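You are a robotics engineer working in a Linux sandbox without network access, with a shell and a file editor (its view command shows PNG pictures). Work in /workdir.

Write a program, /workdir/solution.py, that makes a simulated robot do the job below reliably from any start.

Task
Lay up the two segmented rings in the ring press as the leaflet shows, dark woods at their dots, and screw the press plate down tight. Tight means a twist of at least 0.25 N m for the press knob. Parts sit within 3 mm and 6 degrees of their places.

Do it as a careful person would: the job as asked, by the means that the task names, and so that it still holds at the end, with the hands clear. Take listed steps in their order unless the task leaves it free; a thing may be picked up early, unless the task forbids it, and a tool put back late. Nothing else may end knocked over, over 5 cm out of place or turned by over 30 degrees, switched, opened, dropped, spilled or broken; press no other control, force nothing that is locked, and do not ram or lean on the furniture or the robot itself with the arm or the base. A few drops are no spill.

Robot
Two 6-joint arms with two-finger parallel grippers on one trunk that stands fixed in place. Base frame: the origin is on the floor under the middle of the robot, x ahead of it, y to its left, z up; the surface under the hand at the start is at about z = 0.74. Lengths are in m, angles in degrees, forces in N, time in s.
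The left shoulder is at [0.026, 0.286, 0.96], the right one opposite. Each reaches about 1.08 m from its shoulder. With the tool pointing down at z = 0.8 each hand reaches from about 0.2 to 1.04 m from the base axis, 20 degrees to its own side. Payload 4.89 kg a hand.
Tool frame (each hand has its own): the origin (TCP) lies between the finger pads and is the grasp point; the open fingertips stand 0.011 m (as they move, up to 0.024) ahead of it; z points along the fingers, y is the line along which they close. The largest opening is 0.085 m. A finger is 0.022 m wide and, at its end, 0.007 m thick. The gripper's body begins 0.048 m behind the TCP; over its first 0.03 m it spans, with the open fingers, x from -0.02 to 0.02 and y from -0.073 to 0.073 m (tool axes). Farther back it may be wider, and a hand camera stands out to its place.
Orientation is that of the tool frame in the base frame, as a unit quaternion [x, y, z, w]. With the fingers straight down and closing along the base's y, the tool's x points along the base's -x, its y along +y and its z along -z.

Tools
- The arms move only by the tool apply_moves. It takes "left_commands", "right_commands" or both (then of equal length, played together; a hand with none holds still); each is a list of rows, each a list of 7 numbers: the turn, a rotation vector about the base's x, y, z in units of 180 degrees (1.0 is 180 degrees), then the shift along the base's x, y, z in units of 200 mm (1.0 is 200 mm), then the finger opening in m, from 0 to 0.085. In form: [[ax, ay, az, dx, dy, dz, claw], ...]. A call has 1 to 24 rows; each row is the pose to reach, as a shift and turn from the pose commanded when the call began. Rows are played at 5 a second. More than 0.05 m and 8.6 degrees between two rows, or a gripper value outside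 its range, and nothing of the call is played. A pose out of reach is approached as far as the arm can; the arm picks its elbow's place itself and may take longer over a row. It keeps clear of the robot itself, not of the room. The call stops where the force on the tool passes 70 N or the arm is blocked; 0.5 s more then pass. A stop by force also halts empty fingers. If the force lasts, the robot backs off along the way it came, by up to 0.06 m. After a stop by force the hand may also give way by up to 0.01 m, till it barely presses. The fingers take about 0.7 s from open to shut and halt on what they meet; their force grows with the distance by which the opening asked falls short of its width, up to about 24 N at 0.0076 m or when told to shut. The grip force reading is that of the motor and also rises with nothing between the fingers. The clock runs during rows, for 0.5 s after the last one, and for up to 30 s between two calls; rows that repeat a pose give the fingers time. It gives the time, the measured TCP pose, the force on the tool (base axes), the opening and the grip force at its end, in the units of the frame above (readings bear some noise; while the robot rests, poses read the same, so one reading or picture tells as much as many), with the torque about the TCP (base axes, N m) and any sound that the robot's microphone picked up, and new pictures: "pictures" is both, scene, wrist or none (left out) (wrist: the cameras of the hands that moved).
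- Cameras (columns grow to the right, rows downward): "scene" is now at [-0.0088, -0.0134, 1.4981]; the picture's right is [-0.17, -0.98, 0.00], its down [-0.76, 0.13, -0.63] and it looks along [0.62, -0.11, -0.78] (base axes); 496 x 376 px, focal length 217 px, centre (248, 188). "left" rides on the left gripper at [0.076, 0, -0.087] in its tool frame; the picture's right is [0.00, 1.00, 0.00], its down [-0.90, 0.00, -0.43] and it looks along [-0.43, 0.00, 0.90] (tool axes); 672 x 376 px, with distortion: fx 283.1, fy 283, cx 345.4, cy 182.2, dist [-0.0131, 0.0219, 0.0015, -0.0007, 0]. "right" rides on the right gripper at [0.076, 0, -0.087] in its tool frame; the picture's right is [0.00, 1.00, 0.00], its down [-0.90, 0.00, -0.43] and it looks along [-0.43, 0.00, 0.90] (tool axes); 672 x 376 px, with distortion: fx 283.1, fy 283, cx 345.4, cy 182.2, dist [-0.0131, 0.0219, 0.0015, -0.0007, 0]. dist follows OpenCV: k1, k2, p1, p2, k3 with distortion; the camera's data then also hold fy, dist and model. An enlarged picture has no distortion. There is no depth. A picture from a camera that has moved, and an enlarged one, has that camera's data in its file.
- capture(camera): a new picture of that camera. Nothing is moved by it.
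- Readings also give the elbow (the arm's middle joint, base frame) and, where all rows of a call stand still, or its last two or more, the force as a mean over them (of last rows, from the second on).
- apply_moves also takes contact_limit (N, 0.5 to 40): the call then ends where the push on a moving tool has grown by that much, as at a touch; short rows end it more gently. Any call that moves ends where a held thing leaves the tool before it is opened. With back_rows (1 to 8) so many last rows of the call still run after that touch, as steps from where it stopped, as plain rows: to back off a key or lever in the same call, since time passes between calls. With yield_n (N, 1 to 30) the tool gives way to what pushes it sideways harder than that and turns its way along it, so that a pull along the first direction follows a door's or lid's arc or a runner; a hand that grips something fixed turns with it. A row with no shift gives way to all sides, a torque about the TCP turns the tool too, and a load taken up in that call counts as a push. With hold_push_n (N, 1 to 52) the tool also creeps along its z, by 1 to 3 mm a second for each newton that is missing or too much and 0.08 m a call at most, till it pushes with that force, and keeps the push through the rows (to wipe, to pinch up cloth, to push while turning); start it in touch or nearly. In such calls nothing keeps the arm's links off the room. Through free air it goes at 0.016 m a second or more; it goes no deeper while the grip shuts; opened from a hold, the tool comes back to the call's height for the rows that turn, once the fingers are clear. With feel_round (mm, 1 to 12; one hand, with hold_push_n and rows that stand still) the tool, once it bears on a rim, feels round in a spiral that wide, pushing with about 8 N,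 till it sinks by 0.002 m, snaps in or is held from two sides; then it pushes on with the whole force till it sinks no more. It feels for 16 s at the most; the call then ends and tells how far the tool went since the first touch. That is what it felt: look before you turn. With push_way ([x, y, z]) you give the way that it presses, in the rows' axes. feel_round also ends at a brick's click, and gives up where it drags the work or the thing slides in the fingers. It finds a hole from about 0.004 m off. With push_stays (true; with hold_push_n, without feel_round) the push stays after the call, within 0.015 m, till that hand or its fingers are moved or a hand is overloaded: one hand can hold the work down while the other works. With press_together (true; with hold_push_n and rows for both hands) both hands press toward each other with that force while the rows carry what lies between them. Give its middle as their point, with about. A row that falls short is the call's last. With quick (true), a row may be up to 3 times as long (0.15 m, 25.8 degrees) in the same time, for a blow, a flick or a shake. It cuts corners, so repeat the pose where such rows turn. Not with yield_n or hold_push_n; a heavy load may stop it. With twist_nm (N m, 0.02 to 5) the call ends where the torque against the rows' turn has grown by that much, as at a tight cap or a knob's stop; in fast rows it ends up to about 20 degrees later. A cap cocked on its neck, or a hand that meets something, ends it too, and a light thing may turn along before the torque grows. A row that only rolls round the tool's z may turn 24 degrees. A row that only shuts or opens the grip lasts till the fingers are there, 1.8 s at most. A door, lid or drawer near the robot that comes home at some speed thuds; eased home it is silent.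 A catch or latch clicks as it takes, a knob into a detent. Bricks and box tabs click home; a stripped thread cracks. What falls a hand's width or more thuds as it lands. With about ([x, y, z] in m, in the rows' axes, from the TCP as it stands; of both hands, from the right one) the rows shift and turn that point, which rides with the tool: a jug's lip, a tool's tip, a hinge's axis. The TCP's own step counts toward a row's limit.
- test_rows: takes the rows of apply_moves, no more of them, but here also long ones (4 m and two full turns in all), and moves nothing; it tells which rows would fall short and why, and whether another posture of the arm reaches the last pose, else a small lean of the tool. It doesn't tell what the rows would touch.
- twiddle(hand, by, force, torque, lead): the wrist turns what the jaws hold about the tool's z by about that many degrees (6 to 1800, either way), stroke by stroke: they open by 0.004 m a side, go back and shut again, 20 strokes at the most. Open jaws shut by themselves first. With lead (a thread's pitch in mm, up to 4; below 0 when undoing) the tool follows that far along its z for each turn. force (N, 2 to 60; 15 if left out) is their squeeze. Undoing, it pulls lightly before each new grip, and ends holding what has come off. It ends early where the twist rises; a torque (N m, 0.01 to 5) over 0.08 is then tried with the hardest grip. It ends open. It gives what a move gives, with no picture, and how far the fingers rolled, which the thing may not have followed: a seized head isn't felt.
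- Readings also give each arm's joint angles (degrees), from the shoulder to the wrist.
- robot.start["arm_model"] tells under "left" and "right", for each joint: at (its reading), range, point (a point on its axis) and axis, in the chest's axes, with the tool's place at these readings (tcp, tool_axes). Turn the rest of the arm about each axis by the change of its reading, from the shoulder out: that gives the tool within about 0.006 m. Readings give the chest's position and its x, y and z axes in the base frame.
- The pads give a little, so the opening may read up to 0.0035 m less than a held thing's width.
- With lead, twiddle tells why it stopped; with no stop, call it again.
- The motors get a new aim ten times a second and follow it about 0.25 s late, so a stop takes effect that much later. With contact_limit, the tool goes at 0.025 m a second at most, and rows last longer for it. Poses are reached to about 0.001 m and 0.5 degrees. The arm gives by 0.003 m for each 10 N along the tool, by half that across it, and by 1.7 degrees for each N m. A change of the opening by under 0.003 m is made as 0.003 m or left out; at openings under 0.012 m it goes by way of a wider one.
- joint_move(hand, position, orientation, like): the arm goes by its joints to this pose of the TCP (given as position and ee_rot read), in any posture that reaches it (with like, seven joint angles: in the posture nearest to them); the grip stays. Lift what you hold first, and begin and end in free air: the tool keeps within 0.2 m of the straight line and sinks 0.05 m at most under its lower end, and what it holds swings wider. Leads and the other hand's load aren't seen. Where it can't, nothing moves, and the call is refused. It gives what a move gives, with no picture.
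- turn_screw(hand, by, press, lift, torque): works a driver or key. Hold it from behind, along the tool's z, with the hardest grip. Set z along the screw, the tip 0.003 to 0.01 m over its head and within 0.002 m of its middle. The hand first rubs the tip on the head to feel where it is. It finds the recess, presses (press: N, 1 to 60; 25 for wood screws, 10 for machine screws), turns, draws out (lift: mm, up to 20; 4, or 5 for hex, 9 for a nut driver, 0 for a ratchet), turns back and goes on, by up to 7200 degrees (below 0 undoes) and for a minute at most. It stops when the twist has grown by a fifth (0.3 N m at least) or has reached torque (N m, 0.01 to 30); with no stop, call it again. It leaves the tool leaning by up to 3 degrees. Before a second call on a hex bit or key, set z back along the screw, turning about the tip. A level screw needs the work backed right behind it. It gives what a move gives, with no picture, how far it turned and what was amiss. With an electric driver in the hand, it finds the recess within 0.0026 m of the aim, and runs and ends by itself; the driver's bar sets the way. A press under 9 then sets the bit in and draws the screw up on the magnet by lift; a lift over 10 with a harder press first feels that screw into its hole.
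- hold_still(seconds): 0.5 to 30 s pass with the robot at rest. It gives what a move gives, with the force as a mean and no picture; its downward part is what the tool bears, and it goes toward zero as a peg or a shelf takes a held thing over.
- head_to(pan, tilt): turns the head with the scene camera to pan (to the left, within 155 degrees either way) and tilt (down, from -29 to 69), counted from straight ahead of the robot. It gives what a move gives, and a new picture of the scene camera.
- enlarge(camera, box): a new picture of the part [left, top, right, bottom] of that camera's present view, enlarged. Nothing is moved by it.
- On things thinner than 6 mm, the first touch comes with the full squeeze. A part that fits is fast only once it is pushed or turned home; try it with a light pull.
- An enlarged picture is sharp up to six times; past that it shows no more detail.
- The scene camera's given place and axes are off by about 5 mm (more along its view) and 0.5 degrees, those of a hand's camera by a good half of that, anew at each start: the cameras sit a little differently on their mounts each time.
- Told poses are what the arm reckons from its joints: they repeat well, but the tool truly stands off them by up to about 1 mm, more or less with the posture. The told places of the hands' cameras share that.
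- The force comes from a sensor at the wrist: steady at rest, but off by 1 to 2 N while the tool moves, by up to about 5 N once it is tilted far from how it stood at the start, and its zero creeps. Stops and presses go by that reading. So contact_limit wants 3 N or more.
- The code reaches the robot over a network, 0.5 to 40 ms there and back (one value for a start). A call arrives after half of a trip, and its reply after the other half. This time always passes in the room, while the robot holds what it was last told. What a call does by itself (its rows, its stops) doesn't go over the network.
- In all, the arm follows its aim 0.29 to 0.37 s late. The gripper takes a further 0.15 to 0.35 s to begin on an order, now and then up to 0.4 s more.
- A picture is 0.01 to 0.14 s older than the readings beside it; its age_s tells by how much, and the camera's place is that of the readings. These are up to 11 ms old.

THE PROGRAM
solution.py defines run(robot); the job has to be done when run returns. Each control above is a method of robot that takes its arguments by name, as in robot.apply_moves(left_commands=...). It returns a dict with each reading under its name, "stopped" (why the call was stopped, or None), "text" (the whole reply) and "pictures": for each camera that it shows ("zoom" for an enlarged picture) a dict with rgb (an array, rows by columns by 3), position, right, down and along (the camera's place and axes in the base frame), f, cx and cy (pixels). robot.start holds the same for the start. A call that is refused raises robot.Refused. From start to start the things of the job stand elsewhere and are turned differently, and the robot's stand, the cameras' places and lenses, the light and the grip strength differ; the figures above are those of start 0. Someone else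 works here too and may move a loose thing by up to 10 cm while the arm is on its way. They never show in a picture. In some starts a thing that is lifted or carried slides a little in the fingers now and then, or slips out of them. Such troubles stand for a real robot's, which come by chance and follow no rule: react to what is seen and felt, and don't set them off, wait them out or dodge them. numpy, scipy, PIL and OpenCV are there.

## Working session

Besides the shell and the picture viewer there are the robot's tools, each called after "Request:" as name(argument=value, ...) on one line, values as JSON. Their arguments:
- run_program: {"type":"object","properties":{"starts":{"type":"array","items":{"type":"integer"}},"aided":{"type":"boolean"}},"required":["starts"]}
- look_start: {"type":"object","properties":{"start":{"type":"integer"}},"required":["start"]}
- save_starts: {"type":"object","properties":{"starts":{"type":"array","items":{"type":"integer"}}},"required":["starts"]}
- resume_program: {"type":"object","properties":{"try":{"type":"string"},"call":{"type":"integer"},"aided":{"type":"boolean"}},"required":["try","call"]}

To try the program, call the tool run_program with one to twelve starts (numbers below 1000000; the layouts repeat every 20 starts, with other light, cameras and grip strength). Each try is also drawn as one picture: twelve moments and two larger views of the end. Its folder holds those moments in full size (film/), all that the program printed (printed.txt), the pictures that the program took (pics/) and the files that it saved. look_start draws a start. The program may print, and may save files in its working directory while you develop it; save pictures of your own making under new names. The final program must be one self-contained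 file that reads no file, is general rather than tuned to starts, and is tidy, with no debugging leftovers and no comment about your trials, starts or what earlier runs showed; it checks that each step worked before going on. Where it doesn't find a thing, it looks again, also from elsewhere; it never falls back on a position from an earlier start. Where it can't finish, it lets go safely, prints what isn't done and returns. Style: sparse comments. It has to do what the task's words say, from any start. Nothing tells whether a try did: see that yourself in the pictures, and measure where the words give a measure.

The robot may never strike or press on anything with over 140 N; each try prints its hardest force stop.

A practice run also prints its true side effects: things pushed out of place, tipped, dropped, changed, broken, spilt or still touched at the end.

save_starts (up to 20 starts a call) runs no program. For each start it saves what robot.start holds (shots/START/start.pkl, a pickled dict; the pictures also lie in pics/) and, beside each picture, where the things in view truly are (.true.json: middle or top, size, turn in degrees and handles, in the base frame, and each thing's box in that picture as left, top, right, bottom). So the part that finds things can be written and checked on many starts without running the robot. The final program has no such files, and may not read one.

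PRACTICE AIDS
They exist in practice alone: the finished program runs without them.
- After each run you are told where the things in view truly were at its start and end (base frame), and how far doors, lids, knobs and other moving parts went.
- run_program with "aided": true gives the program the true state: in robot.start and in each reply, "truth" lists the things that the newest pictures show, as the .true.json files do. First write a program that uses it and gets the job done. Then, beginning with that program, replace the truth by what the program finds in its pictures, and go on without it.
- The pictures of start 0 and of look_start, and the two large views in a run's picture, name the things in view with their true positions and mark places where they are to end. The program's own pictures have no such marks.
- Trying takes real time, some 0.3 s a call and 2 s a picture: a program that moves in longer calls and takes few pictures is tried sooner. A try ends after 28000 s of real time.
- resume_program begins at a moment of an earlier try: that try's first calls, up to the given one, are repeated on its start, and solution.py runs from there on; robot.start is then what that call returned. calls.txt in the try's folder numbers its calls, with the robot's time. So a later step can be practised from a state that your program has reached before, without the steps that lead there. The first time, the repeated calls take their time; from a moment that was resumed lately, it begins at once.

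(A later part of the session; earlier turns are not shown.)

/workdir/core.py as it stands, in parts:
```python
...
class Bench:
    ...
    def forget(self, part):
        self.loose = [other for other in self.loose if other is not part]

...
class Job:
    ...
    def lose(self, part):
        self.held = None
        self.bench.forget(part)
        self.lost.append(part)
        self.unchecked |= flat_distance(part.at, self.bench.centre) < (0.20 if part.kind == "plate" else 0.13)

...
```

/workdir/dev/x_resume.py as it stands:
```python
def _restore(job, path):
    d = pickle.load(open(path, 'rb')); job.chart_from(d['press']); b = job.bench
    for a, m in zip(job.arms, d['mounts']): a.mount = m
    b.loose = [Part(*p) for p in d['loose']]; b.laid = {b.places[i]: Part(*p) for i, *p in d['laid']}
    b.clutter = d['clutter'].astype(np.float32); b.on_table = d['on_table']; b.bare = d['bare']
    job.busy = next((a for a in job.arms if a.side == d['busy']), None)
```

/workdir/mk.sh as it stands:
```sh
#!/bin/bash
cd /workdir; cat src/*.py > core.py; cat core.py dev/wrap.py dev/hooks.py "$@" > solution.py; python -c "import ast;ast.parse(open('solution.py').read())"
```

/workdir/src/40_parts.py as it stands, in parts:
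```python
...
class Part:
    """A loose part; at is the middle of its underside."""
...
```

```bash
cd /workdir && cat src/70_job.py
```

```text
# ---------------------------------------------------------------- the job

TOUCH = 4.0
TWIDDLE_NM, TIGHT_NM = 0.40, 0.35
STEPS_ALLOWED = 90


class Job:
    def __init__(self, robot):
        self.robot = robot
        self.arms = [Arm(robot, side) for side in ("left", "right")]
        self.bench = self.planner = self.busy = None
        self.held, self.width = None, 0.0
        self.lost, self.missing, self.unchecked = [], [], False

    def do(self):
        self.get_bearings()
        for _ in range(STEPS_ALLOWED):
            try:
                if self.held:
                    self.put_by()
                elif self.lost:
                    self.missing.append(self.lost.pop())
                    if self.retrieve(self.missing[-1]):
                        self.missing.pop()
                elif self.unchecked:
                    self.review()
                elif self.missing:
                    self.search(self.missing.pop())
                elif self.bench.open_places():
                    self.fill_one(self.bench.open_places())
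                else:
                    return
            except Setback as setback:
                print("Trying again:", setback)
        raise Trouble("too many steps had to be repeated")

    def left_to_do(self):
        if self.bench is None:
            return "everything"
        kinds = [place.kind for place in self.bench.places if place not in self.bench.laid]
        return ", ".join(f"{kinds.count(kind)} {kind}" for kind in dict.fromkeys(kinds)) or "nothing"

    def withdraw(self):
        """Set down what is held and take the hand clear."""
        arm = self.busy
        if self.held:
            try:
                self.put_by()
            except (Setback, Trouble):
                if self.held:
                    arm.go(arm.pose.level(self.bench.table + 0.015), contact_limit=TOUCH)
                    self.let_go(arm)
        if arm:
            try:
                self.park()
            except Setback:
                arm.go(arm.pose.moved(0.1 * UP))

    # Getting about

    def move(self, arm, *poses, **options):
        """Arm.go, with a check that what the hand held is still there."""
        arrived = arm.go(*poses, **options)
        if self.held and (arm.opening < 0.6 * self.width or "left the tool" in (arm.reply["stopped"] or "")):
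            self.lose(self.held.held_by(arm))
            arm.go(arm.pose.moved(0.05 * UP), grip=self.width)
            raise Setback(f"a {self.lost[-1].kind} slipped out")
        return arrived

    def lose(self, part):
        self.held = None
        self.bench.forget(part)
        self.lost.append(part)
        self.unchecked |= flat_distance(part.at, self.bench.centre) < (0.20 if part.kind == "plate" else 0.13)

    def travel(self, arm, goal, opening=0.0, lift=0.0):
        if self.busy not in (None, arm):
            self.park()
        self.busy = arm
        top = arm.pose.at[2] + lift
        for _ in range(3):
            start = arm.pose.level(max(top, arm.pose.at[2]))
            way = self.planner.route(arm, start, goal, max(opening, arm.opening), self.held)
            if self.move(arm, start, *way, grip=opening, settle=1):
                return
        raise Setback("the arm did not get through")

    def park(self):
        self.travel(self.busy, self.busy.home, self.busy.grip)
        self.busy = None

    # Looking

    def view(self, arm, poses, opening):
        """A list with a picture from the first of the poses that the hand gets to, if any."""
        for pose in itertools.islice((pose for pose in poses if self.planner.ease(arm, [pose], WIDE, None, ROOMY) < 3), 2):
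            with suppress(Setback):
                self.travel(arm, pose, opening)
                return [arm.shot()]
        return []

    def get_bearings(self):
        self.chart_from(self.find_press())
        for arm in self.arms:
            arm.go(arm.home)
        shots, presses = [], []
        for arm in self.arms:
            overview = self.overview(arm)
            presses.append(self.calibrate(arm, overview))
            shots += overview
        self.chart_from(np.mean(presses, 0))
        self.take_in(shots)

    def chart_from(self, press):
        self.bench = Bench(press)
        self.planner = Planner(self.bench, self.arms)

    def take_in(self, shots):
        for shot in shots:
            self.bench.observe(shot)
        self.bench.chart(shots)

    def find_press(self):
        picture = self.robot.start["pictures"]["scene"]
        for pan, tilt in ((0, 45), (20, 40), (-20, 40), (0, 55), (0, 30)):
            score, press = spot_press(Shot(picture))
            if score > 0.55:
                return press
            picture = self.robot.head_to(pan=pan, tilt=tilt)["pictures"]["scene"]
        raise Trouble("the ring press was not found")

    def overview(self, arm, aside=0.17, ahead=0.0):
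        shots = []
        for x, lean in ((-0.21, 22), (-0.12, 12), (-0.02, 3), (0.06, -12)):
            pose = pose_with(LENS, self.bench.centre + [x + ahead, arm.sign * aside, 0.29], 0, lean)
            shots += self.view(arm, [pose.moved([-back, 0, 0]) for back in (0, 0.04, 0.08)], 0.0)
        return shots

    def calibrate(self, arm, overview):
        """Find how the hand's camera sits, from pictures of the press. Returns the press's pose."""
        for extra in (0, 25, -25):
            shots = []
            for yaw, lean in ((-20, -20), (60, 15), (-110, 15), (-20, 10)):
                poses = [looking_at(self.bench.centre, 0.25, arm.sign * (yaw + extra), share * lean) for share in (1, 0.5, 0)]
                self.travel(arm, max(poses, key=lambda pose: min(arm.slack(pose), 0.02)), WIDE)
                shots.append(arm.shot())
            press, mount, score = calibrate(shots, overview)
            if score > 0.7:
                arm.mount = mount
                return press
        raise Trouble(f"the {arm.side} camera did not show the press clearly")

    def survey(self, point, turn=0):
        """Pictures of a point from three sides, as far as can be from where nothing hides it."""
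        def hidden(pose):
            return self.bench.room(point + np.linspace(0.1, 0.5, 25)[:, None] * (pose.at + pose.axes @ LENS - point)) < 0.003

        arm, shots = self.busy, []
        for lean, aside in ((17, 28), (-10, 0), (17, -28)):
            poses = [arm.unwound(looking_at(point, away, turn + yaw, lean - less, aside))
                     for yaw, less, away in itertools.product((0, 45, -45, 90, -90, 180), (0, 12), (0.24, 0.28))]
            shots += self.view(arm, sorted(poses, key=hidden), WIDE)
        if len(shots) < 2:
            raise Setback("there is no good view")
        return shots

    def retrieve(self, lost, turn=0):
        """Look for a part round about where it was last known, however it lies now. Returns whether none is lacking."""
        bench, part = self.bench, lost
        for more, enough in ((0, BEYOND_DOUBT), (50, LIKELY)):
            near = bench.surface((part if part.score > 0.2 else lost).middle) + 0.01 * UP
            shots = self.survey(near, -self.busy.sign * (turn + more))
            part = bench.locate(shots, lost.kind, near)
            if part.score > enough and bench.could_lie(part.at):
                bench.enter(part.fallen_from(lost))
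                break
        for shot in shots:
            bench.observe(shot)
        return part.score > enough or not bench.lacks(lost.kind)

    def search(self, lost):
        """Look over the whole table and the press again, from other places each time."""
        bench = self.bench
        for aside, ahead, turn in ((0.17, 0.0, -40), (0.27, -0.05, 90), (0.05, 0.04, 20)):
            for arm in sorted(self.arms, key=lambda arm: arm is not self.busy):
                if bench.lacks(lost.kind):
                    self.take_in(self.overview(arm, aside, ahead))
            for where in (lost, Part(lost.kind, bench.centre)):
                with suppress(Setback):
                    if not bench.lacks(lost.kind) or self.retrieve(where, turn):
                        return
        raise Trouble(f"a {lost.kind} was not found")

    def measure(self, shots, place):
        """The laid part as the pictures show it, counted from the press."""
        guess = self.bench.laid[place]
        return settle(self.bench.hiding(shots, guess.top), guess, 0.003, tilt=2 * (len(shots) > 1), top_only=True)

    def aligned(self, shot):
        shot.at = shot.at - self.bench.offset(shot)
        return shot

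    def inspect(self, arm, place):
        """Enter a part that was just let go as laid; unless it shows in its place, a review is due."""
        laid = self.bench.laid
        laid[place] = place
        part = self.measure([self.aligned(arm.shot())], place)
        good = part.score > 0.6 and part.fills(place)
        if good:
            laid[place] = part
        self.unchecked |= not good or (place.kind in LAYUP and len(laid) % 8 == 0)

    def review(self):
        """Measure the uppermost laid parts from above, and give up those that are out of place."""
        laid = self.bench.laid
        if laid:
            level = max(place.at[2] for place in laid)
            shots = [self.aligned(shot) for shot in self.survey(np.append(self.bench.centre[:2], level + SEG_H))]
            for place in [place for place in laid if place.at[2] == level]:
                part = self.measure(shots, place)
                del laid[place]
                if part.score < 0.55:
                    self.lost.append(place)
                else:
                    self.bench.enter(self.bench.at_rest(part))
        self.unchecked = False

    # Taking

    def fill_one(self, places):
        kind, strays = places[0].kind, self.bench.strays()
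        parts = strays[:1] or [part for part in self.bench.loose if part.kind == kind]
        if not parts:
            return self.search(Part(kind, self.bench.centre))
        parts.sort(key=lambda part: (part.score < SURE, flat_distance(part.at, self.bench.centre)))
        parts = parts[:len(places)]
        ready = parts[0].kind == kind and not parts[0].askew and len(strays) < 2
        direct = ready and self.planner.direct(parts, places, self.busy)
        plan = direct or self.planner.relay(parts, self.busy)
        if plan is None:
            raise Trouble(f"there is no room to take a {parts[0].kind}")
        self.take(plan)
        place = min(places, key=lambda place: flat_distance(place.at, plan.target.at))
        if not direct:
            self.set_aside(plan.arm, plan.target)
        elif kind in LAYUP:
            self.lay(plan.arm, place)
        elif kind == "knob":
            self.screw(plan.arm, plan.target, place)
        else:
            self.slip_over_rod(plan.arm, plan.target, place)

    def take(self, plan):
        arm, part = plan.arm, plan.part
        self.planner.tried.append((arm, part.at, plan.grasp.pose.yaw))
        self.travel(arm, plan.grasp.pose.moved(LOOK_RISE * UP), plan.opening)
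        grasp, opening = plan.grasp, plan.opening
        if not part.askew:
            part = self.look_closely(arm, part)
            grasp = Grasp(carried(grasp.pose, plan.part, part), grasp.width, part)
            cost, opening = self.planner.taking(arm, part, grasp)
            if cost == np.inf:
                raise Setback(f"a {part.kind} has less room than it seemed")
        above = grasp.pose.moved(LOOK_RISE * UP)
        arm.go(above, grip=opening)
        if arm.go(grasp.pose, contact_limit=TOUCH + 1):
            arm.go(grip=0.0)
            least = 0.005 if part.askew else grasp.width - 0.004
            if least < arm.opening < grasp.width + 0.005:
                self.bench.forget(part)
                self.held, self.width = grasp.part.within(arm), arm.opening
                self.held.at[1] *= part.askew or grasp.width > 0.05
                return
            arm.go(grip=opening)
        arm.go(arm.pose.level(above.at[2]))
        self.lose(part)
        raise Setback(f"the grip on a {part.kind} failed")

    def look_closely(self, arm, expected):
        """The part under the hand, if it lies as expected."""
        bench, kind, shot = self.bench, expected.kind, arm.shot()
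        near = [part for part in bench.observe(shot) if part.kind == kind and flat_distance(part.at, expected.at) < 0.022]
        bench.forget(expected)
        if not near:
            part = settle(bench.hiding([shot], expected.top), expected, 0.004, top_only=expected.at[2] > bench.table)
            if part.score < 0.7:
                self.lose(expected)
                raise Setback(f"a {kind} is not where it was")
            near = [part]
            bench.loose.append(part)
        part = near[0]
        turn = wrap(part.yaw - expected.yaw, {"knob": 60, "plate": 1, "washer": 1}.get(kind, 360))
        if abs(turn) > 10 or flat_distance(part.at, expected.at) > 0.005:
            self.planner.tried.pop()
            raise Setback(f"a {kind} lies otherwise than it seemed")
        part.axes = rot_z(expected.yaw + turn)
        return part

    def look_at_held(self, arm, shot):
        """Measure how the part sits in the fingers, where it may have slid."""
        guess, views = self.held.held_by(arm), [(shot, None)]
        ahead, closing = heading(arm.pose.yaw), arm.axes[:, 1]
        freedoms = np.array([[*0.003 * ahead, 0, 0, 0], [*0.0004 * closing, 0, 0, 0], [*0.0005 * UP, 0, 0, 0],
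                             [0, 0, 0, *1.0 * closing], [0, 0, 0, *(3 if guess.kind == "knob" else 0.5) * UP]])
        part = fit_part(views, guess, freedoms, (7, 5, 3, 2, 2))
        if part.score < 0.85:
            slid = best_of(fit_part(views, guess.moved(shift * ahead - sink * UP), freedoms * np.c_[[1, 1, 3, 1, 1]],
                                    (7, 5, 3, 2, 2))
                           for shift in (-0.006, 0, 0.006) for sink in (0.002, 0.006))
            part = slid if slid.score > part.score + 0.15 else part
        if part.score > 0.5:
            self.held = part.within(arm)
        return part

    # Putting down

    def seat_pose(self, arm, target):
        return arm.unwound(carried(arm.pose, self.held.held_by(arm.pose), target))

    def setting(self, arm, target):
        part = self.held.held_by(arm.pose)
        return self.planner.setting(arm, part, Grasp(arm.pose, self.width, part), target)

    def line_up(self, arm, target, shift):
        """Bring the held part to the shift from its target, by sight. Returns the hand's pose at the seat."""
        hover = self.seat_pose(arm, target).moved(shift)
        self.travel(arm, hover, lift=0.05 * (flat_distance(arm.at, hover.at) > 0.005 or arm.at[2] < hover.at[2] - 0.005))
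        shot = arm.shot()
        seen = self.look_at_held(arm, shot)
        seat = self.seat_pose(arm, target).moved(self.bench.offset(shot, [seen]))
        if flat_distance(seat.moved(shift).at, hover.at) > 0.004 and self.setting(arm, target) == np.inf:
            raise Setback(f"the {target.kind} has slid in the fingers")
        self.move(arm, seat.moved(shift))
        return seat

    def let_go(self, arm, spare=LET_GO):
        self.held = None
        arm.go(grip=self.width + spare)
        arm.go(arm.pose.backed(0.04))

    def lay(self, arm, place):
        shifts = way_in(place)
        seat = self.line_up(arm, place, shifts[0])
        self.move(arm, *(seat.moved(shift) for shift in shifts[1:]), seat.moved(-0.0025 * UP), contact_limit=TOUCH)
        if arm.at[2] - seat.at[2] > 0.013:
            self.unchecked = True
            raise Setback(f"the {place.kind} met something on its way in")
        if arm.at[2] - seat.at[2] > 0.002:
            inward = seat.moved(-0.0008 * place.axes[:, 0])
            raised = arm.pose.moved(0.002 * UP)
            self.move(arm, raised, inward.level(raised.at[2]))
            self.move(arm, inward.moved(-0.0025 * UP), contact_limit=TOUCH + 2)
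        self.unchecked |= arm.at[2] - seat.at[2] > 0.0025
        self.let_go(arm)
        self.inspect(arm, place)

    def onto_rod(self, arm, target, depth):
        """Lower the held part over the rod's tip by depth. Returns the hand's pose at the seat."""
        tip = self.bench.centre[2] + ROD_H - target.at[2]
        for _ in range(3):
            seat = self.line_up(arm, target, (tip + 0.006) * UP)
            goal = seat.moved((tip - depth) * UP)
            self.move(arm, goal.moved(-0.002 * UP), stride=0.01, contact_limit=TOUCH + 2)
            if arm.at[2] - goal.at[2] > min(0.003, depth / 2):
                self.move(arm, settle=2, hold_push_n=6, feel_round=4, push_way=[0, 0, -1])
                arm.resync()
            if arm.at[2] - goal.at[2] < min(0.003, depth / 2):
                return seat
            self.move(arm, arm.pose.level(seat.at[2] + tip + 0.006))
        raise Setback(f"the {target.kind} did not go over the rod")

    def slip_over_rod(self, arm, target, place):
        self.onto_rod(arm, target, self.bench.centre[2] + ROD_H - place.at[2])
        self.let_go(arm, 0.012)
        self.inspect(arm, place)

    def screw(self, arm, target, place):
        seat = self.onto_rod(arm, target, 0.003)
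        self.move(arm, arm.pose.moved(yaw=-2 * WIND_BACK), hold_push_n=4)
        arm.resync()
        started = arm.pose
        self.move(arm, started.moved(0.0045 * UP), settle=1)
        if arm.at[2] - started.at[2] > 0.003:
            raise Setback("the knob did not take the thread")
        self.move(arm, arm.pose.moved(-0.003 * UP))
        self.held = None
        for _ in range(8):
            arm.read(self.robot.twiddle(hand=arm.side, by=900, lead=PITCH_MM, torque=TWIDDLE_NM))
            arm.resync()
            gone = arm.opening < 0.03
            tight = not gone and arm.reply["stopped"] and self.feels_tight(arm)
            if gone or tight:
                break
        down = arm.at[2] - seat.at[2] < 0.004
        arm.go(grip=0.06)
        arm.go(arm.pose.moved(0.04 * UP))
        if gone:
            self.lose(place)
            raise Setback("the knob fell off")
        if not (tight and down):
            raise Trouble("the knob did not come down tight")
        self.bench.laid[place] = place

    def feels_tight(self, arm):
        """Turn the knob on in small steps till it bears the twist, if it does."""
        zero, twists = arm.twist, [0.0, 0.0]
        arm.go(grip=0.0)
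        while len(twists) < 12 and np.mean(twists[-2:]) < TIGHT_NM:
            arm.go(arm.pose.moved(yaw=-2), settle=2)
            twists.append(arm.twist - zero)
        arm.go(grip=0.06)
        return np.mean(twists[-2:]) >= TIGHT_NM

    def put_by(self):
        """Set the held part on a free spot, to take it anew."""
        arm = self.busy
        for targets in self.planner.asides(self.held.held_by(arm.pose)):
            target = min(targets, key=lambda target: self.setting(arm, target))
            if self.setting(arm, target) < np.inf:
                return self.set_aside(arm, target)
        raise Trouble(f"there is no free spot for the {self.held.kind}")

    def set_aside(self, arm, target):
        seat = self.seat_pose(arm, target)
        self.travel(arm, seat.moved(LOOK_RISE * UP), lift=0.05)
        self.move(arm, seat.moved(-0.004 * UP), contact_limit=TOUCH)
        self.let_go(arm)
        self.lose(target)


def run(robot):
    job = Job(robot)
    try:
        job.do()
    except (Trouble, Setback, robot.Refused) as trouble:
        print(f"Not finished: {trouble}. Left to do: {job.left_to_do()}.")
    else:
        print("Done: both rings are laid up and the press plate is screwed down tight.")
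    job.withdraw()
```

```bash
cd /workdir && cat dev/wrap.py dev/hooks.py dev/x_resume.py dev/x_side.py dev/x_drop.py dev/sum.sh dev/ev.sh; ls runs/023_start17 | head -50; sed -n 505,535p runs/023_start17/calls.txt | cut -c1-160; tail -20 runs/023_start17/printed.txt | cut -c1-200
```

```text
# ======== development wrapper ========
import builtins, traceback, pickle, os, time as _time
np.set_printoptions(precision=4, suppress=True, linewidth=200)
_LOG = open('log.txt', 'w'); _N = [0]; _T = [0.0]; _TRUTH = [None]; _PIC = [0]; _JOB = [None]
def _log(*a):
    builtins.print(f'[{_N[0]} {_T[0]:.0f}s]', *a, file=_LOG, flush=True)
def print(*a):
    _log('PRINT', *a)
    if str(a[0]).startswith(('Not', 'Done')): builtins.print(*a)
class _Proxy:
    def __init__(self, r): self._r = r
    def __getattr__(self, name):
        f = getattr(self._r, name)
        if name in ('start', 'Refused'): return f
        def call(**k):
            r = f(**k); _N[0] += 1; _T[0] = r.get('t', _T[0])
            if r.get('truth'): _TRUTH[0] = r['truth']
            if name not in ('capture', 'enlarge'):
                side = k.get('hand') or ('left' if 'left_commands' in k else 'right')
                opts = {a: (len(b) if a.endswith('commands') else b) for a, b in k.items()}
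                extra = [l for l in r['text'].splitlines() if not l.startswith(('t:', 'left_', 'right_', 'chest', 'head pan', 'left joints', 'right joints'))]
                _log('  .', name, opts, np.array(r[side + '_position']), 'F', np.round(r[side + '_force'], 1), 'T', r[side + '_torque'][2], 'o', r[side + '_opening'], '|', r['stopped'], '|', ' / '.join(extra)[:600])
            return r
        return call
def _overlay(shot, pts, tag, mask=None):
    im = np.clip(shot.rgb[:, :, ::-1], 0, 255).astype(np.uint8); im = cv2.resize(im, None, fx=2, fy=2)
    uv = shot.project(pts); ok = shot.sees(uv, mask)
    for u, o in zip(uv, ok): cv2.circle(im, tuple(((u + 0.5) * 2 - 0.5).round().astype(int).tolist()), 1, (0, 255, 0) if o else (0, 0, 255), -1)
    cv2.imwrite(f'ov_{_N[0]:04d}_{tag}.jpg', im)
def _mm(v): return np.round(np.asarray(v) * 1000, 1)
def _desc(p): return f'{p.kind} {_mm(p.at)} yaw {p.yaw:.1f} tilt {p.tilt:.1f} s {p.score:.2f}'
def _after(cls, name):
    def deco(hook):
        orig = getattr(cls, name)
        def f(*a, **k):
            r = orig(*a, **k)
            try: hook(r, *a, **k)
            except Exception: _log(traceback.format_exc())
            return r
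        setattr(cls, name, f)
    return deco
def _before(cls, name):
    def deco(hook):
        orig = getattr(cls, name)
        def f(*a, **k):
            try: hook(*a, **k)
            except Exception: _log(traceback.format_exc())
            return orig(*a, **k)
        setattr(cls, name, f)
    return deco
def _true_near(p):
    T = _TRUTH[0]
    if not T: return ''
    T = T['things'] if isinstance(T, dict) else T
    t = min(T, key=lambda t: np.linalg.norm(np.array(t['centre']) - p.middle))
    return f" true-est {_mm(np.array(t['centre']) - p.middle)} {wrap(t['yaw'] - p.yaw):.1f} ttilt {t.get('tilt')}"
@_after(Job, 'calibrate')
def _(r, job, arm, ov): _log('calibrated', arm.side, r, arm.mount)
@_after(Job, 'take_in')
def _(r, job, shots): _log('loose', ' '.join(f'{p.kind[:3]}{p.score:.2f}' for p in sorted(job.bench.loose, key=lambda p: p.kind)))
@_before(Job, 'take')
def _(job, plan):
    _log('TAKE', plan.arm.side, _desc(plan.part), f'cost {plan.cost:.1f} lean {plan.grasp.pose.lean} yaw {plan.grasp.pose.yaw:.0f} open {plan.opening:.3f} ->', _desc(plan.target))
    pickle.dump(dict(press=job.bench.press, mounts=[a.mount for a in job.arms], loose=[(p.kind, p.at, p.axes, p.score) for p in job.bench.loose],
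         laid=[(job.bench.places.index(k), p.kind, p.at, p.axes, p.score) for k, p in job.bench.laid.items()], clutter=job.bench.clutter.astype(np.float16), on_table=job.bench.on_table, bare=job.bench.bare,
         busy=job.busy and job.busy.side), open(f'state_{_N[0]:04d}.pkl', 'wb'))
@_after(Job, 'look_at_held')
def _(r, job, arm, shot, *a):
    _log('held', _desc(r), 'tool', _mm(job.held.at), _true_near(r) if r.kind in LAYUP else ''); _overlay(shot, r.to_base(r.edges(shot.at)[:, 0]), 'held')
@_before(Job, 'look_at_held')
def _(job, arm, shot, *a): _log('held before', _mm(job.held.at))
_fp = fit_press
def fit_press(shot, guess, spread, reaches, mask=None):
    r = _fp(shot, guess, spread, reaches, mask); _log('press', _mm((r[0] - guess)[:3]), round(r[0][3] - guess[3], 2), 'score', round(r[1], 2)); return r
_init = Job.__init__
def _job_init(self, robot): _init(self, robot); _JOB[0] = self
Job.__init__ = _job_init
_run = run
def run(robot):
    t0 = _time.process_time()
    try: _run(_Proxy(robot))
    except Exception: _log(traceback.format_exc()); builtins.print(traceback.format_exc()[-700:])
    _log('END cpu', _time.process_time() - t0)
    b = _JOB[0].bench
    if b: pickle.dump(dict(press=b.press), open('end.pkl', 'wb'))
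@_after(Job, 'retrieve')
def _(r, job, lost, *a):
    _log('retrieved', lost.kind, r, '; loose', ' '.join(f'{p.kind[:3]}{p.score:.2f}' for p in sorted(job.bench.loose, key=lambda p: p.kind)))
@_before(Bench, 'locate')
def _(b, shots, kind, near):
    pickle.dump(dict(press=b.press, shots=[{**s.__dict__, 'rgb': s.rgb.astype(np.float16)} for s in shots], kind=kind, near=near, truth=_TRUTH[0], loose=[(p.kind, p.at, p.axes, p.score) for p in b.loose],
         laid=[(b.places.index(k), p.kind, p.at, p.axes, p.score) for k, p in b.laid.items()]), open(f'locate_{_N[0]:04d}.pkl', 'wb'))
@_after(Bench, 'locate')
def _(r, b, shots, kind, near):
    _log('RETRIEVED', kind, _desc(r) + _true_near(r))
    if r:
        for i, s in enumerate(shots[1:2]): _overlay(s, r.to_base(r.edges(s.at)[:, 0]), f'loc{i}')
@_after(Job, 'measure')
def _(r, job, shots, place): _log('measure', len(shots), place.kind, _mm((r.middle - place.middle) @ place.axes), f'{wrap(r.yaw - place.yaw):.1f} tilt {r.tilt:.1f} s {r.score:.2f}', _true_near(r))
@_before(Job, 'let_go')
def _(job, arm, *a): _log('let go')

def _restore(job, path):
    d = pickle.load(open(path, 'rb')); job.chart_from(d['press']); b = job.bench
    for a, m in zip(job.arms, d['mounts']): a.mount = m
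    b.loose = [Part(*p) for p in d['loose']]; b.laid = {b.places[i]: Part(*p) for i, *p in d['laid']}
    b.clutter = d['clutter'].astype(np.float32); b.on_table = d['on_table']; b.bare = d['bare']
    job.busy = next((a for a in job.arms if a.side == d['busy']), None)
def _gb(job):
    _restore(job, '/workdir/runs/016_start10/state_0196.pkl')
    job.lose([p for p in job.bench.loose if p.kind == 'purpleheart'][0])
Job.get_bearings = _gb
STEPS_ALLOWED = 6

_rng = [None]; _move = Job.move; _last = [0]
STEPS_ALLOWED = 100
def _move2(job, arm, *poses, **options):
    if _rng[0] is None: _rng[0] = np.random.default_rng(int(abs(job.bench.centre[0]) * 1e6) % 100000)
    r = _rng[0]
    if job.held and 'grip' in options:
        if _last[0] <= 0 and r.random() < _P.get(job.held.kind, _P['seg']):
            _last[0] = 1
            path = [p for a, b in zip((arm.pose,) + poses, poses) for p in a.steps_to(b, 0.04)]
            k = int(r.integers(1, min(len(path), _KMAX) + 1)); path = (path + path[-1:] * 4)[:k + 3]
            if k > 12:
                arm.go(*path[:k - 6], grip=0.0, stride=0.05); path = path[k - 6:]; k = 6
            rows = [[*Rot.from_matrix(p.axes @ arm.aim_axes.T).as_rotvec() / np.pi, *(p.at - arm.aim_at) / 0.2, 0.0 if i < k - 1 else min(0.085, job.width + 0.02)] for i, p in enumerate(path)]
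            _log('INJECT', job.held.kind, k, 'of', len(path))
            arm.read(job.robot.apply_moves(**{arm.side + '_commands': np.array(rows).tolist()})); arm.resync(); arm.opening = 0.0
            arm.go(grip=0.06); job.lose(job.held.held_by(arm)); arm.go(arm.pose.moved(0.05 * UP))
            raise Setback('injected drop')
        _last[0] -= 1
    return _move(job, arm, *poses, **options)
Job.move = _move2
_P = dict(seg=0.25, plate=0.8, washer=0.8, knob=0.8); _KMAX = 99
#!/bin/bash
for d in "$@"; do echo "== $d $(tail -1 $d/log.txt)"; grep -E 'PRINT (Try|Not|Done|pull|twists)|Traceback|Error' $d/log.txt | cut -c1-220
grep '  \. ' $d/log.txt | grep -vE '\| None \| $|changed by as much as was asked|fingers rolled|it sank and bears' | cut -c1-420 | head -${N:-8}; done
#!/bin/bash
# compact event log of a run
grep -E 'TAKE|INJECT|RETRIEVED|PRINT|Traceback|Error' $1/log.txt | sed -E 's/; loose.*//; s/ open [0-9.]+//; s/ s 0.00$//; s/purpleheart/pur/g; s/RETRIEVED [a-z]+/GOT/; s/PRINT Trying again:/!/; s/\.[0-9]([] ])/\1/g; s/ +/ /g; s/ [0-9]+s\]/]/' | grep -v 'injected drop' | cut -c1-170
calls.txt
end.pkl
film
film.png
locate_0102.pkl
locate_0224.pkl
locate_0311.pkl
locate_0344.pkl
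locate_0377.pkl
locate_0383.pkl
locate_0405.pkl
locate_0411.pkl
locate_0419.pkl
locate_0425.pkl
locate_0439.pkl
locate_0445.pkl
locate_0458.pkl
locate_0464.pkl
locate_0479.pkl
locate_0493.pkl
locate_0515.pkl
locate_0530.pkl
log.txt
ov_0044_held.jpg
ov_0057_held.jpg
ov_0070_held.jpg
ov_0082_held.jpg
ov_0102_loc0.jpg
ov_0116_held.jpg
ov_0129_held.jpg
ov_0144_held.jpg
ov_0157_held.jpg
ov_0177_held.jpg
ov_0191_held.jpg
ov_0204_held.jpg
ov_0224_loc0.jpg
ov_0231_held.jpg
ov_0244_held.jpg
ov_0257_held.jpg
ov_0271_held.jpg
ov_0285_held.jpg
ov_0311_loc0.jpg
ov_0324_held.jpg
ov_0344_loc0.jpg
ov_0357_held.jpg
ov_0377_loc0.jpg
ov_0383_loc0.jpg
ov_0405_loc0.jpg
ov_0411_loc0.jpg
ov_0419_loc0.jpg
505 837.2 s apply_moves
506 838.5 s apply_moves
507 840.8 s apply_moves
508 842.6 s apply_moves
509 843.5 s apply_moves
510 846.0 s apply_moves
511 846.0 s capture
512 848.6 s apply_moves
513 848.6 s capture
514 850.4 s apply_moves
515 850.4 s capture
516 855.6 s apply_moves
517 859.3 s apply_moves
518 859.3 s capture
519 860.4 s apply_moves
520 862.4 s apply_moves
521 863.9 s apply_moves
522 866.4 s apply_moves
523 868.0 s apply_moves
524 869.1 s apply_moves
525 870.8 s apply_moves
526 870.8 s capture
527 872.5 s apply_moves
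528 872.5 s capture
529 874.3 s apply_moves
530 874.3 s capture
531 887.2 s apply_moves
Not finished: there is no room to take a knob. Left to do: 1 knob.
```

```bash
cd /workdir && cat /tmp/d6.py; cat dev/t_loc.py; ls runs/023_start16/*.pkl runs/023_start20/*.pkl | tail -60
```

```text
import sys,glob; sys.path[:0]=['/workdir','/workdir/dev']
from t_loc import *
for f in ['runs/023_start16/locate_0702.pkl','runs/023_start16/locate_0708.pkl','runs/023_start17/locate_0530.pkl','runs/023_start20/locate_0430.pkl']:
    b,shots,kind,near,t=load(f); r=b.locate(shots,kind,near); print(f[5:],kind,r.middle*1000,round(r.tilt),round(r.score,2))
import sys; sys.path[:0]=['/workdir','/workdir/dev']
import core as S, pickle, numpy as np, time, cv2, os
np.set_printoptions(precision=1,suppress=True,linewidth=170)
def load(f):
    d=pickle.load(open(f,'rb')); b=S.Bench(d['press'])
    b.loose=[S.Part(*p) for p in d['loose']]; b.laid={b.places[i]:S.Part(*p) for i,*p in d['laid']}
    shots=[]
    for s in d['shots']:
        o=S.Shot.__new__(S.Shot); o.__dict__=dict(s); o.rgb=o.rgb.astype(np.float32); shots.append(o)
    T=d['truth']; T=T['things'] if isinstance(T,dict) else T
    c=[t for t in T if d['kind'] in t['name'] and 'spacer' not in t['name'] and all(np.linalg.norm(p.middle-t['centre'])>0.012 for p in b.parts() if p.kind==d['kind'])]
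    t=min(c,key=lambda t:np.linalg.norm(np.array(t['centre'])-d['near'])) if c else None
    return b,shots,d['kind'],d['near'],t
def one(f):
    b,shots,kind,near,t=load(f); t0=time.process_time(); r=b.locate(shots,kind,near);  dt=time.process_time()-t0
    tt=t and (t['tilt'] if kind in('knob','plate') else min(t['tilt'],180-t['tilt']))
    ok=t is None or (r is not None and (np.linalg.norm(r.middle-t['centre'])<0.004 and abs(r.tilt-tt)<8))
    ims=[]
    for s in shots:
        c=s.project(np.array(t['centre']) if t else near); im=np.clip(s.rgb[:,:,::-1],0,255).astype(np.uint8); im=cv2.resize(im,None,fx=2,fy=2)
        if r:
            for u in s.project(r.to_base(r.edges(s.at)[:,0])): cv2.circle(im,tuple((u*2+.5).round().astype(int).tolist()),1,(0,255,0),-1)
        ims.append(cv2.getRectSubPix(im,(260,260),tuple((2*c).tolist())))
    while len(ims)<3: ims.append(0*ims[0])
    return ok,f"{'ok ' if ok else 'BAD'} {f[5:]} {kind} z {t and t['centre'][2]} tilt {tt} | "+(f"err {(r.middle-t['centre'])*1000 if t else '?'} tilt {r.tilt:.0f} s {r.score:.2f}" if r else 'None')+f' {dt:.1f}s',np.hstack(ims)
if __name__=='__main__':
    from multiprocessing import Pool
    cv2.setNumThreads(0)
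    R=Pool(os.cpu_count()).map(one,sys.argv[1:]); bad=[r[2] for r in R if not r[0]][:10]
    for r in R:
        if not r[0] or len(R)<12 or os.environ.get('V'): print(r[1])
    print(sum(r[0] for r in R),'of',len(R))
    if bad:
        if len(bad)%2: bad.append(0*bad[0])
        cv2.imwrite('/tmp/a.png',np.vstack([np.hstack(bad[i:i+2]) for i in range(0,len(bad),2)]))
runs/023_start16/state_0272.pkl
runs/023_start16/state_0284.pkl
runs/023_start16/state_0307.pkl
runs/023_start16/state_0320.pkl
runs/023_start16/state_0335.pkl
runs/023_start16/state_0351.pkl
runs/023_start16/state_0371.pkl
runs/023_start16/state_0404.pkl
runs/023_start16/state_0419.pkl
runs/023_start16/state_0435.pkl
runs/023_start16/state_0450.pkl
runs/023_start16/state_0465.pkl
runs/023_start16/state_0481.pkl
runs/023_start16/state_0496.pkl
runs/023_start16/state_0508.pkl
runs/023_start16/state_0528.pkl
runs/023_start16/state_0541.pkl
runs/023_start16/state_0554.pkl
runs/023_start16/state_0575.pkl
runs/023_start16/state_0602.pkl
runs/023_start16/state_0655.pkl
runs/023_start16/state_0675.pkl
runs/023_start16/state_0687.pkl
runs/023_start20/end.pkl
runs/023_start20/locate_0121.pkl
runs/023_start20/locate_0163.pkl
runs/023_start20/locate_0183.pkl
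runs/023_start20/locate_0197.pkl
runs/023_start20/locate_0233.pkl
runs/023_start20/locate_0247.pkl
runs/023_start20/locate_0345.pkl
runs/023_start20/locate_0404.pkl
runs/023_start20/locate_0430.pkl
runs/023_start20/state_0037.pkl
runs/023_start20/state_0049.pkl
runs/023_start20/state_0065.pkl
runs/023_start20/state_0078.pkl
runs/023_start20/state_0092.pkl
runs/023_start20/state_0107.pkl
runs/023_start20/state_0121.pkl
runs/023_start20/state_0136.pkl
runs/023_start20/state_0148.pkl
runs/023_start20/state_0169.pkl
runs/023_start20/state_0183.pkl
runs/023_start20/state_0197.pkl
runs/023_start20/state_0218.pkl
runs/023_start20/state_0233.pkl
runs/023_start20/state_0247.pkl
runs/023_start20/state_0260.pkl
runs/023_start20/state_0274.pkl
runs/023_start20/state_0288.pkl
runs/023_start20/state_0301.pkl
runs/023_start20/state_0316.pkl
runs/023_start20/state_0330.pkl
runs/023_start20/state_0345.pkl
runs/023_start20/state_0357.pkl
runs/023_start20/state_0376.pkl
runs/023_start20/state_0389.pkl
runs/023_start20/state_0404.pkl
runs/023_start20/state_0416.pkl
```

```bash
cd /workdir && cat > dev/x_knob.py <<'EOF'

def _gb(job):
    at = np.array(job.robot.start['left_position']), np.array(job.robot.start['right_position'])
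    cases = [('023_start17/state_0515', (0.437, 0.114)), ('023_start20/state_0416', (0.799, -0.302)), ('023_start16/state_0687', (0.882, -0.13))]
    name, xy = cases[_CASE]
    _restore(job, f'/workdir/runs/{name}.pkl')
    k = [p for p in job.bench.loose if p.kind == 'knob'][0]
    job.bench.forget(k)
    job.lose(Part('knob', np.array([xy[0] + 0.02, xy[1] - 0.02, job.bench.table + 0.05])))
Job.get_bearings = _gb
STEPS_ALLOWED = 14
_CASE = 0
EOF
./mk.sh dev/x_resume.py dev/x_knob.py; sed -n 418,432p runs/023_start20/calls.txt; sed -n 688,704p runs/023_start16/calls.txt; grep -E '^\[(69[0-9]|70[0-2]) ' runs/023_start16/log.txt | cut -c1-200; grep -E '^\[(42[0-9]) ' runs/023_start20/log.txt | cut -c1-200
```

```text
418 660.8 s capture
419 661.7 s apply_moves
420 663.6 s apply_moves
421 665.4 s apply_moves
422 667.3 s apply_moves
423 668.1 s apply_moves
424 669.7 s apply_moves
425 671.4 s apply_moves
426 671.4 s capture
427 673.0 s apply_moves
428 673.0 s capture
429 675.5 s apply_moves
430 675.5 s capture
431 684.0 s apply_moves
688 1091.8 s apply_moves
689 1091.8 s capture
690 1092.8 s apply_moves
691 1094.7 s apply_moves
692 1096.8 s apply_moves
693 1099.0 s apply_moves
694 1101.5 s apply_moves
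695 1102.3 s apply_moves
696 1103.4 s apply_moves
697 1107.7 s apply_moves
698 1107.7 s capture
699 1110.0 s apply_moves
700 1110.0 s capture
701 1112.1 s apply_moves
702 1112.1 s capture
703 1119.9 s apply_moves
704 1119.9 s capture
[690 1093s]   . apply_moves {'right_commands': 1} [ 0.9083 -0.1602  0.8019] F [-0.5  0.3  0. ] T 0.03 o 0.0552 | None | 
[691 1095s]   . apply_moves {'right_commands': 1, 'contact_limit': 5.0} [ 0.9073 -0.1604  0.7697] F [-0.6 -0.2  0.3] T 0.01 o 0.0552 | None | 
[692 1097s]   . apply_moves {'right_commands': 1} [ 0.9073 -0.1604  0.7699] F [-0.4 -0.2  2.8] T 0.01 o 0.0416 | None | 
[693 1099s]   . apply_moves {'right_commands': 7} [ 0.8747 -0.1241  0.8896] F [-0.4  0.1  0.1] T -0.01 o 0.0416 | None | 
[693 1099s] INJECT knob 6 of 9
[694 1102s]   . apply_moves {'right_commands': 9} [ 0.7747 -0.0156  0.89  ] F [-0.1  0.1  0. ] T 0.02 o 0.062 | None | heard: thud
[695 1102s]   . apply_moves {'right_commands': 1} [ 0.7749 -0.0158  0.8899] F [-0.1  0.   0.1] T 0.02 o 0.062 | None | 
[696 1103s]   . apply_moves {'right_commands': 2} [ 0.7751 -0.0158  0.9403] F [-0.1  0.   0. ] T 0.0 o 0.062 | None | 
[696 1103s] PRINT Trying again: injected drop
[697 1108s]   . apply_moves {'right_commands': 18} [ 0.8206 -0.1282  0.8745] F [-0.6 -0.1  0.8] T 0.02 o 0.0848 | None | 
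[699 1110s]   . apply_moves {'right_commands': 8} [ 0.7595 -0.0307  0.908 ] F [ 0.1  0.1 -0.2] T 0.0 o 0.0848 | None | 
[701 1112s]   . apply_moves {'right_commands': 7} [0.6622 0.0053 0.8815] F [ 0.2  0.5 -0.1] T 0.01 o 0.0848 | None | 
[702 1112s] RETRIEVED knob knob [ 881.4 -130.   740. ] yaw 118.6 tilt 0.0 s 0.70 true-est [-140.4  122.    34.7] 173.4 ttilt 0
[420 664s]   . apply_moves {'right_commands': 1, 'contact_limit': 5.0} [ 0.8472 -0.3449  0.7695] F [-0.4  0.1 -0.1] T 0.0 o 0.0556 | None | 
[421 665s]   . apply_moves {'right_commands': 1} [ 0.8482 -0.3451  0.7695] F [0.  0.5 0.2] T 0.0 o 0.0416 | None | 
[421 665s] INJECT knob 2 of 5
[422 667s]   . apply_moves {'right_commands': 5} [ 0.8389 -0.3327  0.8891] F [-0.1  0.3 -0.1] T 0.01 o 0.0619 | None | 
[423 668s]   . apply_moves {'right_commands': 1} [ 0.8393 -0.3329  0.8893] F [-0.3  0.2  0. ] T 0.01 o 0.0619 | None | 
[424 670s]   . apply_moves {'right_commands': 2} [ 0.8389 -0.3328  0.9397] F [-0.2  0.5 -0.4] T -0.02 o 0.0592 | None | 
[424 670s] PRINT Trying again: injected drop
[425 671s]   . apply_moves {'right_commands': 5} [ 0.8611 -0.4452  0.8634] F [-0.6  0.  -0.1] T 0.01 o 0.0851 | None | 
[427 673s]   . apply_moves {'right_commands': 5} [ 0.8173 -0.3325  0.8907] F [ 0.8  1.2 -0.2] T -0.05 o 0.0851 | None | 
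[429 676s]   . apply_moves {'right_commands': 5} [ 0.8608 -0.2206  0.8633] F [-0.7  0.4  0.3] T 0.02 o 0.0851 | None | 
```

Request:
resume_program(try="023_start17", call=524, aided=true)

```text
start 17: the program ran to its end; ended at 929 s after 36 calls; force stops 0; side effects: none; picture: runs/024_start17/film.png
truly, at the start (base frame, m): walnut segment middle [0.447, -0.056, 0.75], turned -175.0 degrees; walnut segment middle [0.632, -0.232, 0.75], turned 2.0 degrees; walnut segment middle [0.645, 0.262, 0.75], turned 78.0 degrees; walnut segment middle [0.573, -0.222, 0.75], turned -168.0 degrees; maple segment middle [0.509, 0.2, 0.75], turned 3.0 degrees; maple segment middle [0.625, 0.331, 0.75], turned 177.0 degrees; maple segment middle [0.494, -0.269, 0.75], turned -131.0 degrees; maple segment middle [0.454, 0.372, 0.75], turned -177.0 degrees; purpleheart segment middle [0.618, 0.179, 0.75], turned -33.0 degrees; purpleheart segment middle [0.65, -0.158, 0.75], turned -3.0 degrees; purpleheart segment middle [0.512, -0.174, 0.75], turned -20.0 degrees; purpleheart segment middle [0.711, -0.292, 0.75], turned -10.0 degrees; cherry segment middle [0.488, 0.074, 0.75], turned 174.0 degrees; cherry segment middle [0.696, -0.136, 0.75], turned -6.0 degrees; cherry segment middle [0.786, 0.08, 0.75], turned 154.0 degrees; cherry segment middle [0.736, 0.33, 0.75], turned 33.0 degrees
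truly, at the end (base frame, m): walnut segment middle [0.571, -0.006, 0.768], turned 180.0 degrees; maple segment middle [0.585, -0.04, 0.768], turned -135.0 degrees; maple segment middle [0.585, 0.03, 0.768], turned 135.0 degrees; purpleheart segment middle [0.599, 0.046, 0.788], turned 112.0 degrees; purpleheart segment middle [0.569, -0.027, 0.788], turned -157.0 degrees; cherry segment middle [0.599, -0.056, 0.788], turned -112.0 degrees; cherry segment middle [0.569, 0.016, 0.788], turned 157.0 degrees; press plate middle [0.621, -0.005, 0.813], turned -109.0 degrees; nylon washer middle [0.62, -0.005, 0.832], turned 36.0 degrees; press knob middle [0.437, 0.114, 0.753], turned 103.0 degrees; walnut spacer middle [0.535, 0.475, 0.786], turned -90.0 degrees; walnut spacer middle [0.535, 0.425, 0.786], turned -90.0 degrees; walnut spacer middle [0.535, 0.525, 0.786], turned -90.0 degrees; walnut spacer middle [0.535, 0.375, 0.786], turned -90.0 degrees; peg board middle [0.535, 0.45, 0.754], turned -90.0 degrees; small volcano bowl middle [0.7, 0.44, 0.77], turned 0.0 degrees
Not finished: there is no room to take a knob. Left to do: 1 knob.
```

```bash
cd /workdir && dev/ev.sh runs/024_start17; cut -c1-220 runs/024_start17/log.txt | tail -60
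```

```text
[15] ! there is no good view
[23] TAKE left knob [435 117 739] yaw 13 tilt 0 s 0.74 cost 0 lean 0 yaw 14 -> knob [620 -5. 835] yaw 113 tilt 0.0
[25] ! a knob is not where it was
[35] GOT knob [436 114 766] yaw 72 tilt 179 s 0.85 true-est [132 -98 34] 84 ttilt 0
[35] PRINT Not finished: there is no room to take a knob. Left to do: 1 knob.
[1 873s]   . apply_moves {'left_commands': 15} [0.4926 0.0404 0.8892] F [-9.1 42.1 17. ] T -1.63 o 0.0852 | None | left hand out of reach, approached as far as the arm can: row 13 (row 13: the arm would meet the other ar
[2 874s]   . apply_moves {'left_commands': 14} [0.4926 0.0404 0.8892] F [-9.1 41.7 16.7] T -1.65 o 0.0852 | None | left hand out of reach, approached as far as the arm can: row 1 (row 1: the arm would meet the other arm;
[3 875s]   . apply_moves {'left_commands': 14} [0.4926 0.0404 0.8891] F [-9.  41.8 16.8] T -1.64 o 0.0852 | None | left hand out of reach, approached as far as the arm can: row 1 (row 1: the arm would meet the other arm;
[4 876s]   . apply_moves {'left_commands': 3} [0.4926 0.0404 0.8891] F [-9.4 41.6 16.6] T -1.65 o 0.0852 | None | left hand out of reach, approached as far as the arm can: row 1 (row 1: the arm would meet the other arm; 
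[5 877s]   . apply_moves {'left_commands': 3} [0.4926 0.0404 0.8891] F [-9.1 41.3 16.7] T -1.66 o 0.0852 | None | left hand out of reach, approached as far as the arm can: row 1 (row 1: the arm would meet the other arm; 
[6 878s]   . apply_moves {'left_commands': 3} [0.4926 0.0404 0.8891] F [-9.1 41.5 16.8] T -1.65 o 0.0852 | None | left hand out of reach, approached as far as the arm can: row 1 (row 1: the arm would meet the other arm; 
[7 878s]   . apply_moves {'left_commands': 5} [0.4926 0.0404 0.8891] F [-8.8 41.9 16.7] T -1.64 o 0.0852 | None | left hand out of reach, approached as far as the arm can: row 1 (row 1: the arm would meet the other arm; 
[8 880s]   . apply_moves {'left_commands': 5} [0.4926 0.0404 0.8891] F [-9.2 41.7 16.9] T -1.64 o 0.0852 | None | left hand out of reach, approached as far as the arm can: row 1 (row 1: the arm would meet the other arm; 
[9 880s]   . apply_moves {'left_commands': 5} [0.4926 0.0404 0.889 ] F [-9.2 41.8 16.6] T -1.64 o 0.0852 | None | left hand out of reach, approached as far as the arm can: row 1 (row 1: the arm would meet the other arm; 
[10 881s]   . apply_moves {'left_commands': 5} [0.4926 0.0404 0.889 ] F [-8.8 41.9 16.4] T -1.64 o 0.0852 | None | left hand out of reach, approached as far as the arm can: row 1 (row 1: the arm would meet the other arm;
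[11 882s]   . apply_moves {'left_commands': 5} [0.4926 0.0404 0.889 ] F [-9.2 41.4 16.7] T -1.65 o 0.0852 | None | left hand out of reach, approached as far as the arm can: row 1 (row 1: the arm would meet the other arm;
[12 883s]   . apply_moves {'left_commands': 5} [0.4926 0.0404 0.889 ] F [-9.1 41.6 16.6] T -1.64 o 0.0852 | None | left hand out of reach, approached as far as the arm can: row 1 (row 1: the arm would meet the other arm;
[13 885s]   . apply_moves {'left_commands': 6} [0.5029 0.199  0.8498] F [-0.7 -0.7 -0.4] T -0.02 o 0.0852 | None | 
[14 886s]   . apply_moves {'left_commands': 4} [0.5016 0.2068 0.8567] F [-0.9 -0.1  0.5] T 0.02 o 0.0852 | None | 
[15 886s] PRINT Trying again: there is no good view
[16 888s]   . apply_moves {'left_commands': 4} [0.4477 0.1653 0.9387] F [-1.   0.4 -0.3] T 0.02 o 0.0 | None | 
[18 890s]   . apply_moves {'left_commands': 4} [0.556  0.165  0.9467] F [-1.1 -0.1  0. ] T 0.01 o 0.0 | None | 
[20 891s]   . apply_moves {'left_commands': 4} [0.6715 0.1648 0.9567] F [-0.4 -0.1  0. ] T 0.01 o 0.0 | None | 
[22 893s]   . apply_moves {'left_commands': 4} [0.7724 0.165  0.978 ] F [-0.5 -0.3  0.7] T 0.03 o 0.0 | None | 
[23 893s] loose kno0.74
[23 893s] TAKE left knob [435.7 117.2 739.6] yaw 13.5 tilt 0.0 s 0.74 cost 0.0 lean 0 yaw 14 open 0.056 -> knob [620.2  -5.  835.6] yaw 113.2 tilt 0.0 s 0.00
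[24 896s]   . apply_moves {'left_commands': 11} [0.4352 0.1172 0.8016] F [ 0.2 -0.4  0.6] T 0.03 o 0.0556 | None | 
[25 896s] PRINT Trying again: a knob is not where it was
[26 898s]   . apply_moves {'left_commands': 5} [0.4412 0.1045 0.8079] F [-0.5  0.1  0.3] T 0.01 o 0.0852 | None | left hand out of reach, approached as far as the arm can: row 1 (row 1: the arm would meet the other arm; 
[27 899s]   . apply_moves {'left_commands': 4} [0.4412 0.1045 0.8079] F [-0.6  0.1  0.1] T 0.02 o 0.0852 | None | left hand out of reach, approached as far as the arm can: row 1 (row 1: the arm would meet the other arm; 
[28 900s]   . apply_moves {'left_commands': 4} [0.4412 0.1045 0.8079] F [-0.8  0.3  0.6] T 0.02 o 0.0852 | None | left hand out of reach, approached as far as the arm can: row 1 (row 1: the arm would meet the other arm; 
[29 901s]   . apply_moves {'left_commands': 5} [0.4412 0.1033 0.8079] F [-0.5  0.6  0.4] T 0.01 o 0.0852 | None | left hand out of reach, approached as far as the arm can: row 1 (row 1: the arm would meet the other arm; 
[30 902s]   . apply_moves {'left_commands': 5} [0.4412 0.1033 0.8079] F [-0.4  0.3  0.4] T 0.02 o 0.0852 | None | left hand out of reach, approached as far as the arm can: row 1 (row 1: the arm would meet the other arm; 
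[31 903s]   . apply_moves {'left_commands': 5} [0.4412 0.1033 0.8079] F [-0.6  0.2  0.4] T 0.02 o 0.0852 | None | left hand out of reach, approached as far as the arm can: row 1 (row 1: the arm would meet the other arm; 
[32 904s]   . apply_moves {'left_commands': 4} [0.4147 0.117  0.8905] F [0.1 0.1 0. ] T 0.01 o 0.0852 | None | 
[34 906s]   . apply_moves {'left_commands': 5} [0.48   0.2303 0.8559] F [-1.5 -0.4  0.2] T 0.01 o 0.0852 | None | 
[35 906s] RETRIEVED knob knob [436.5 114.4 766.4] yaw 72.6 tilt 179.3 s 0.85 true-est [132.5 -98.3  34.9] 84.4 ttilt 0
[35 906s] retrieved knob True ; loose kno0.85
[35 906s] PRINT Not finished: there is no room to take a knob. Left to do: 1 knob.
[36 929s]   . apply_moves {'left_commands': 10} [0.4198 0.4499 1.1006] F [-0.1 -0.2  0.4] T 0.01 o 0.0852 | None | 
[36 929s] END cpu 21.463310888000002
```

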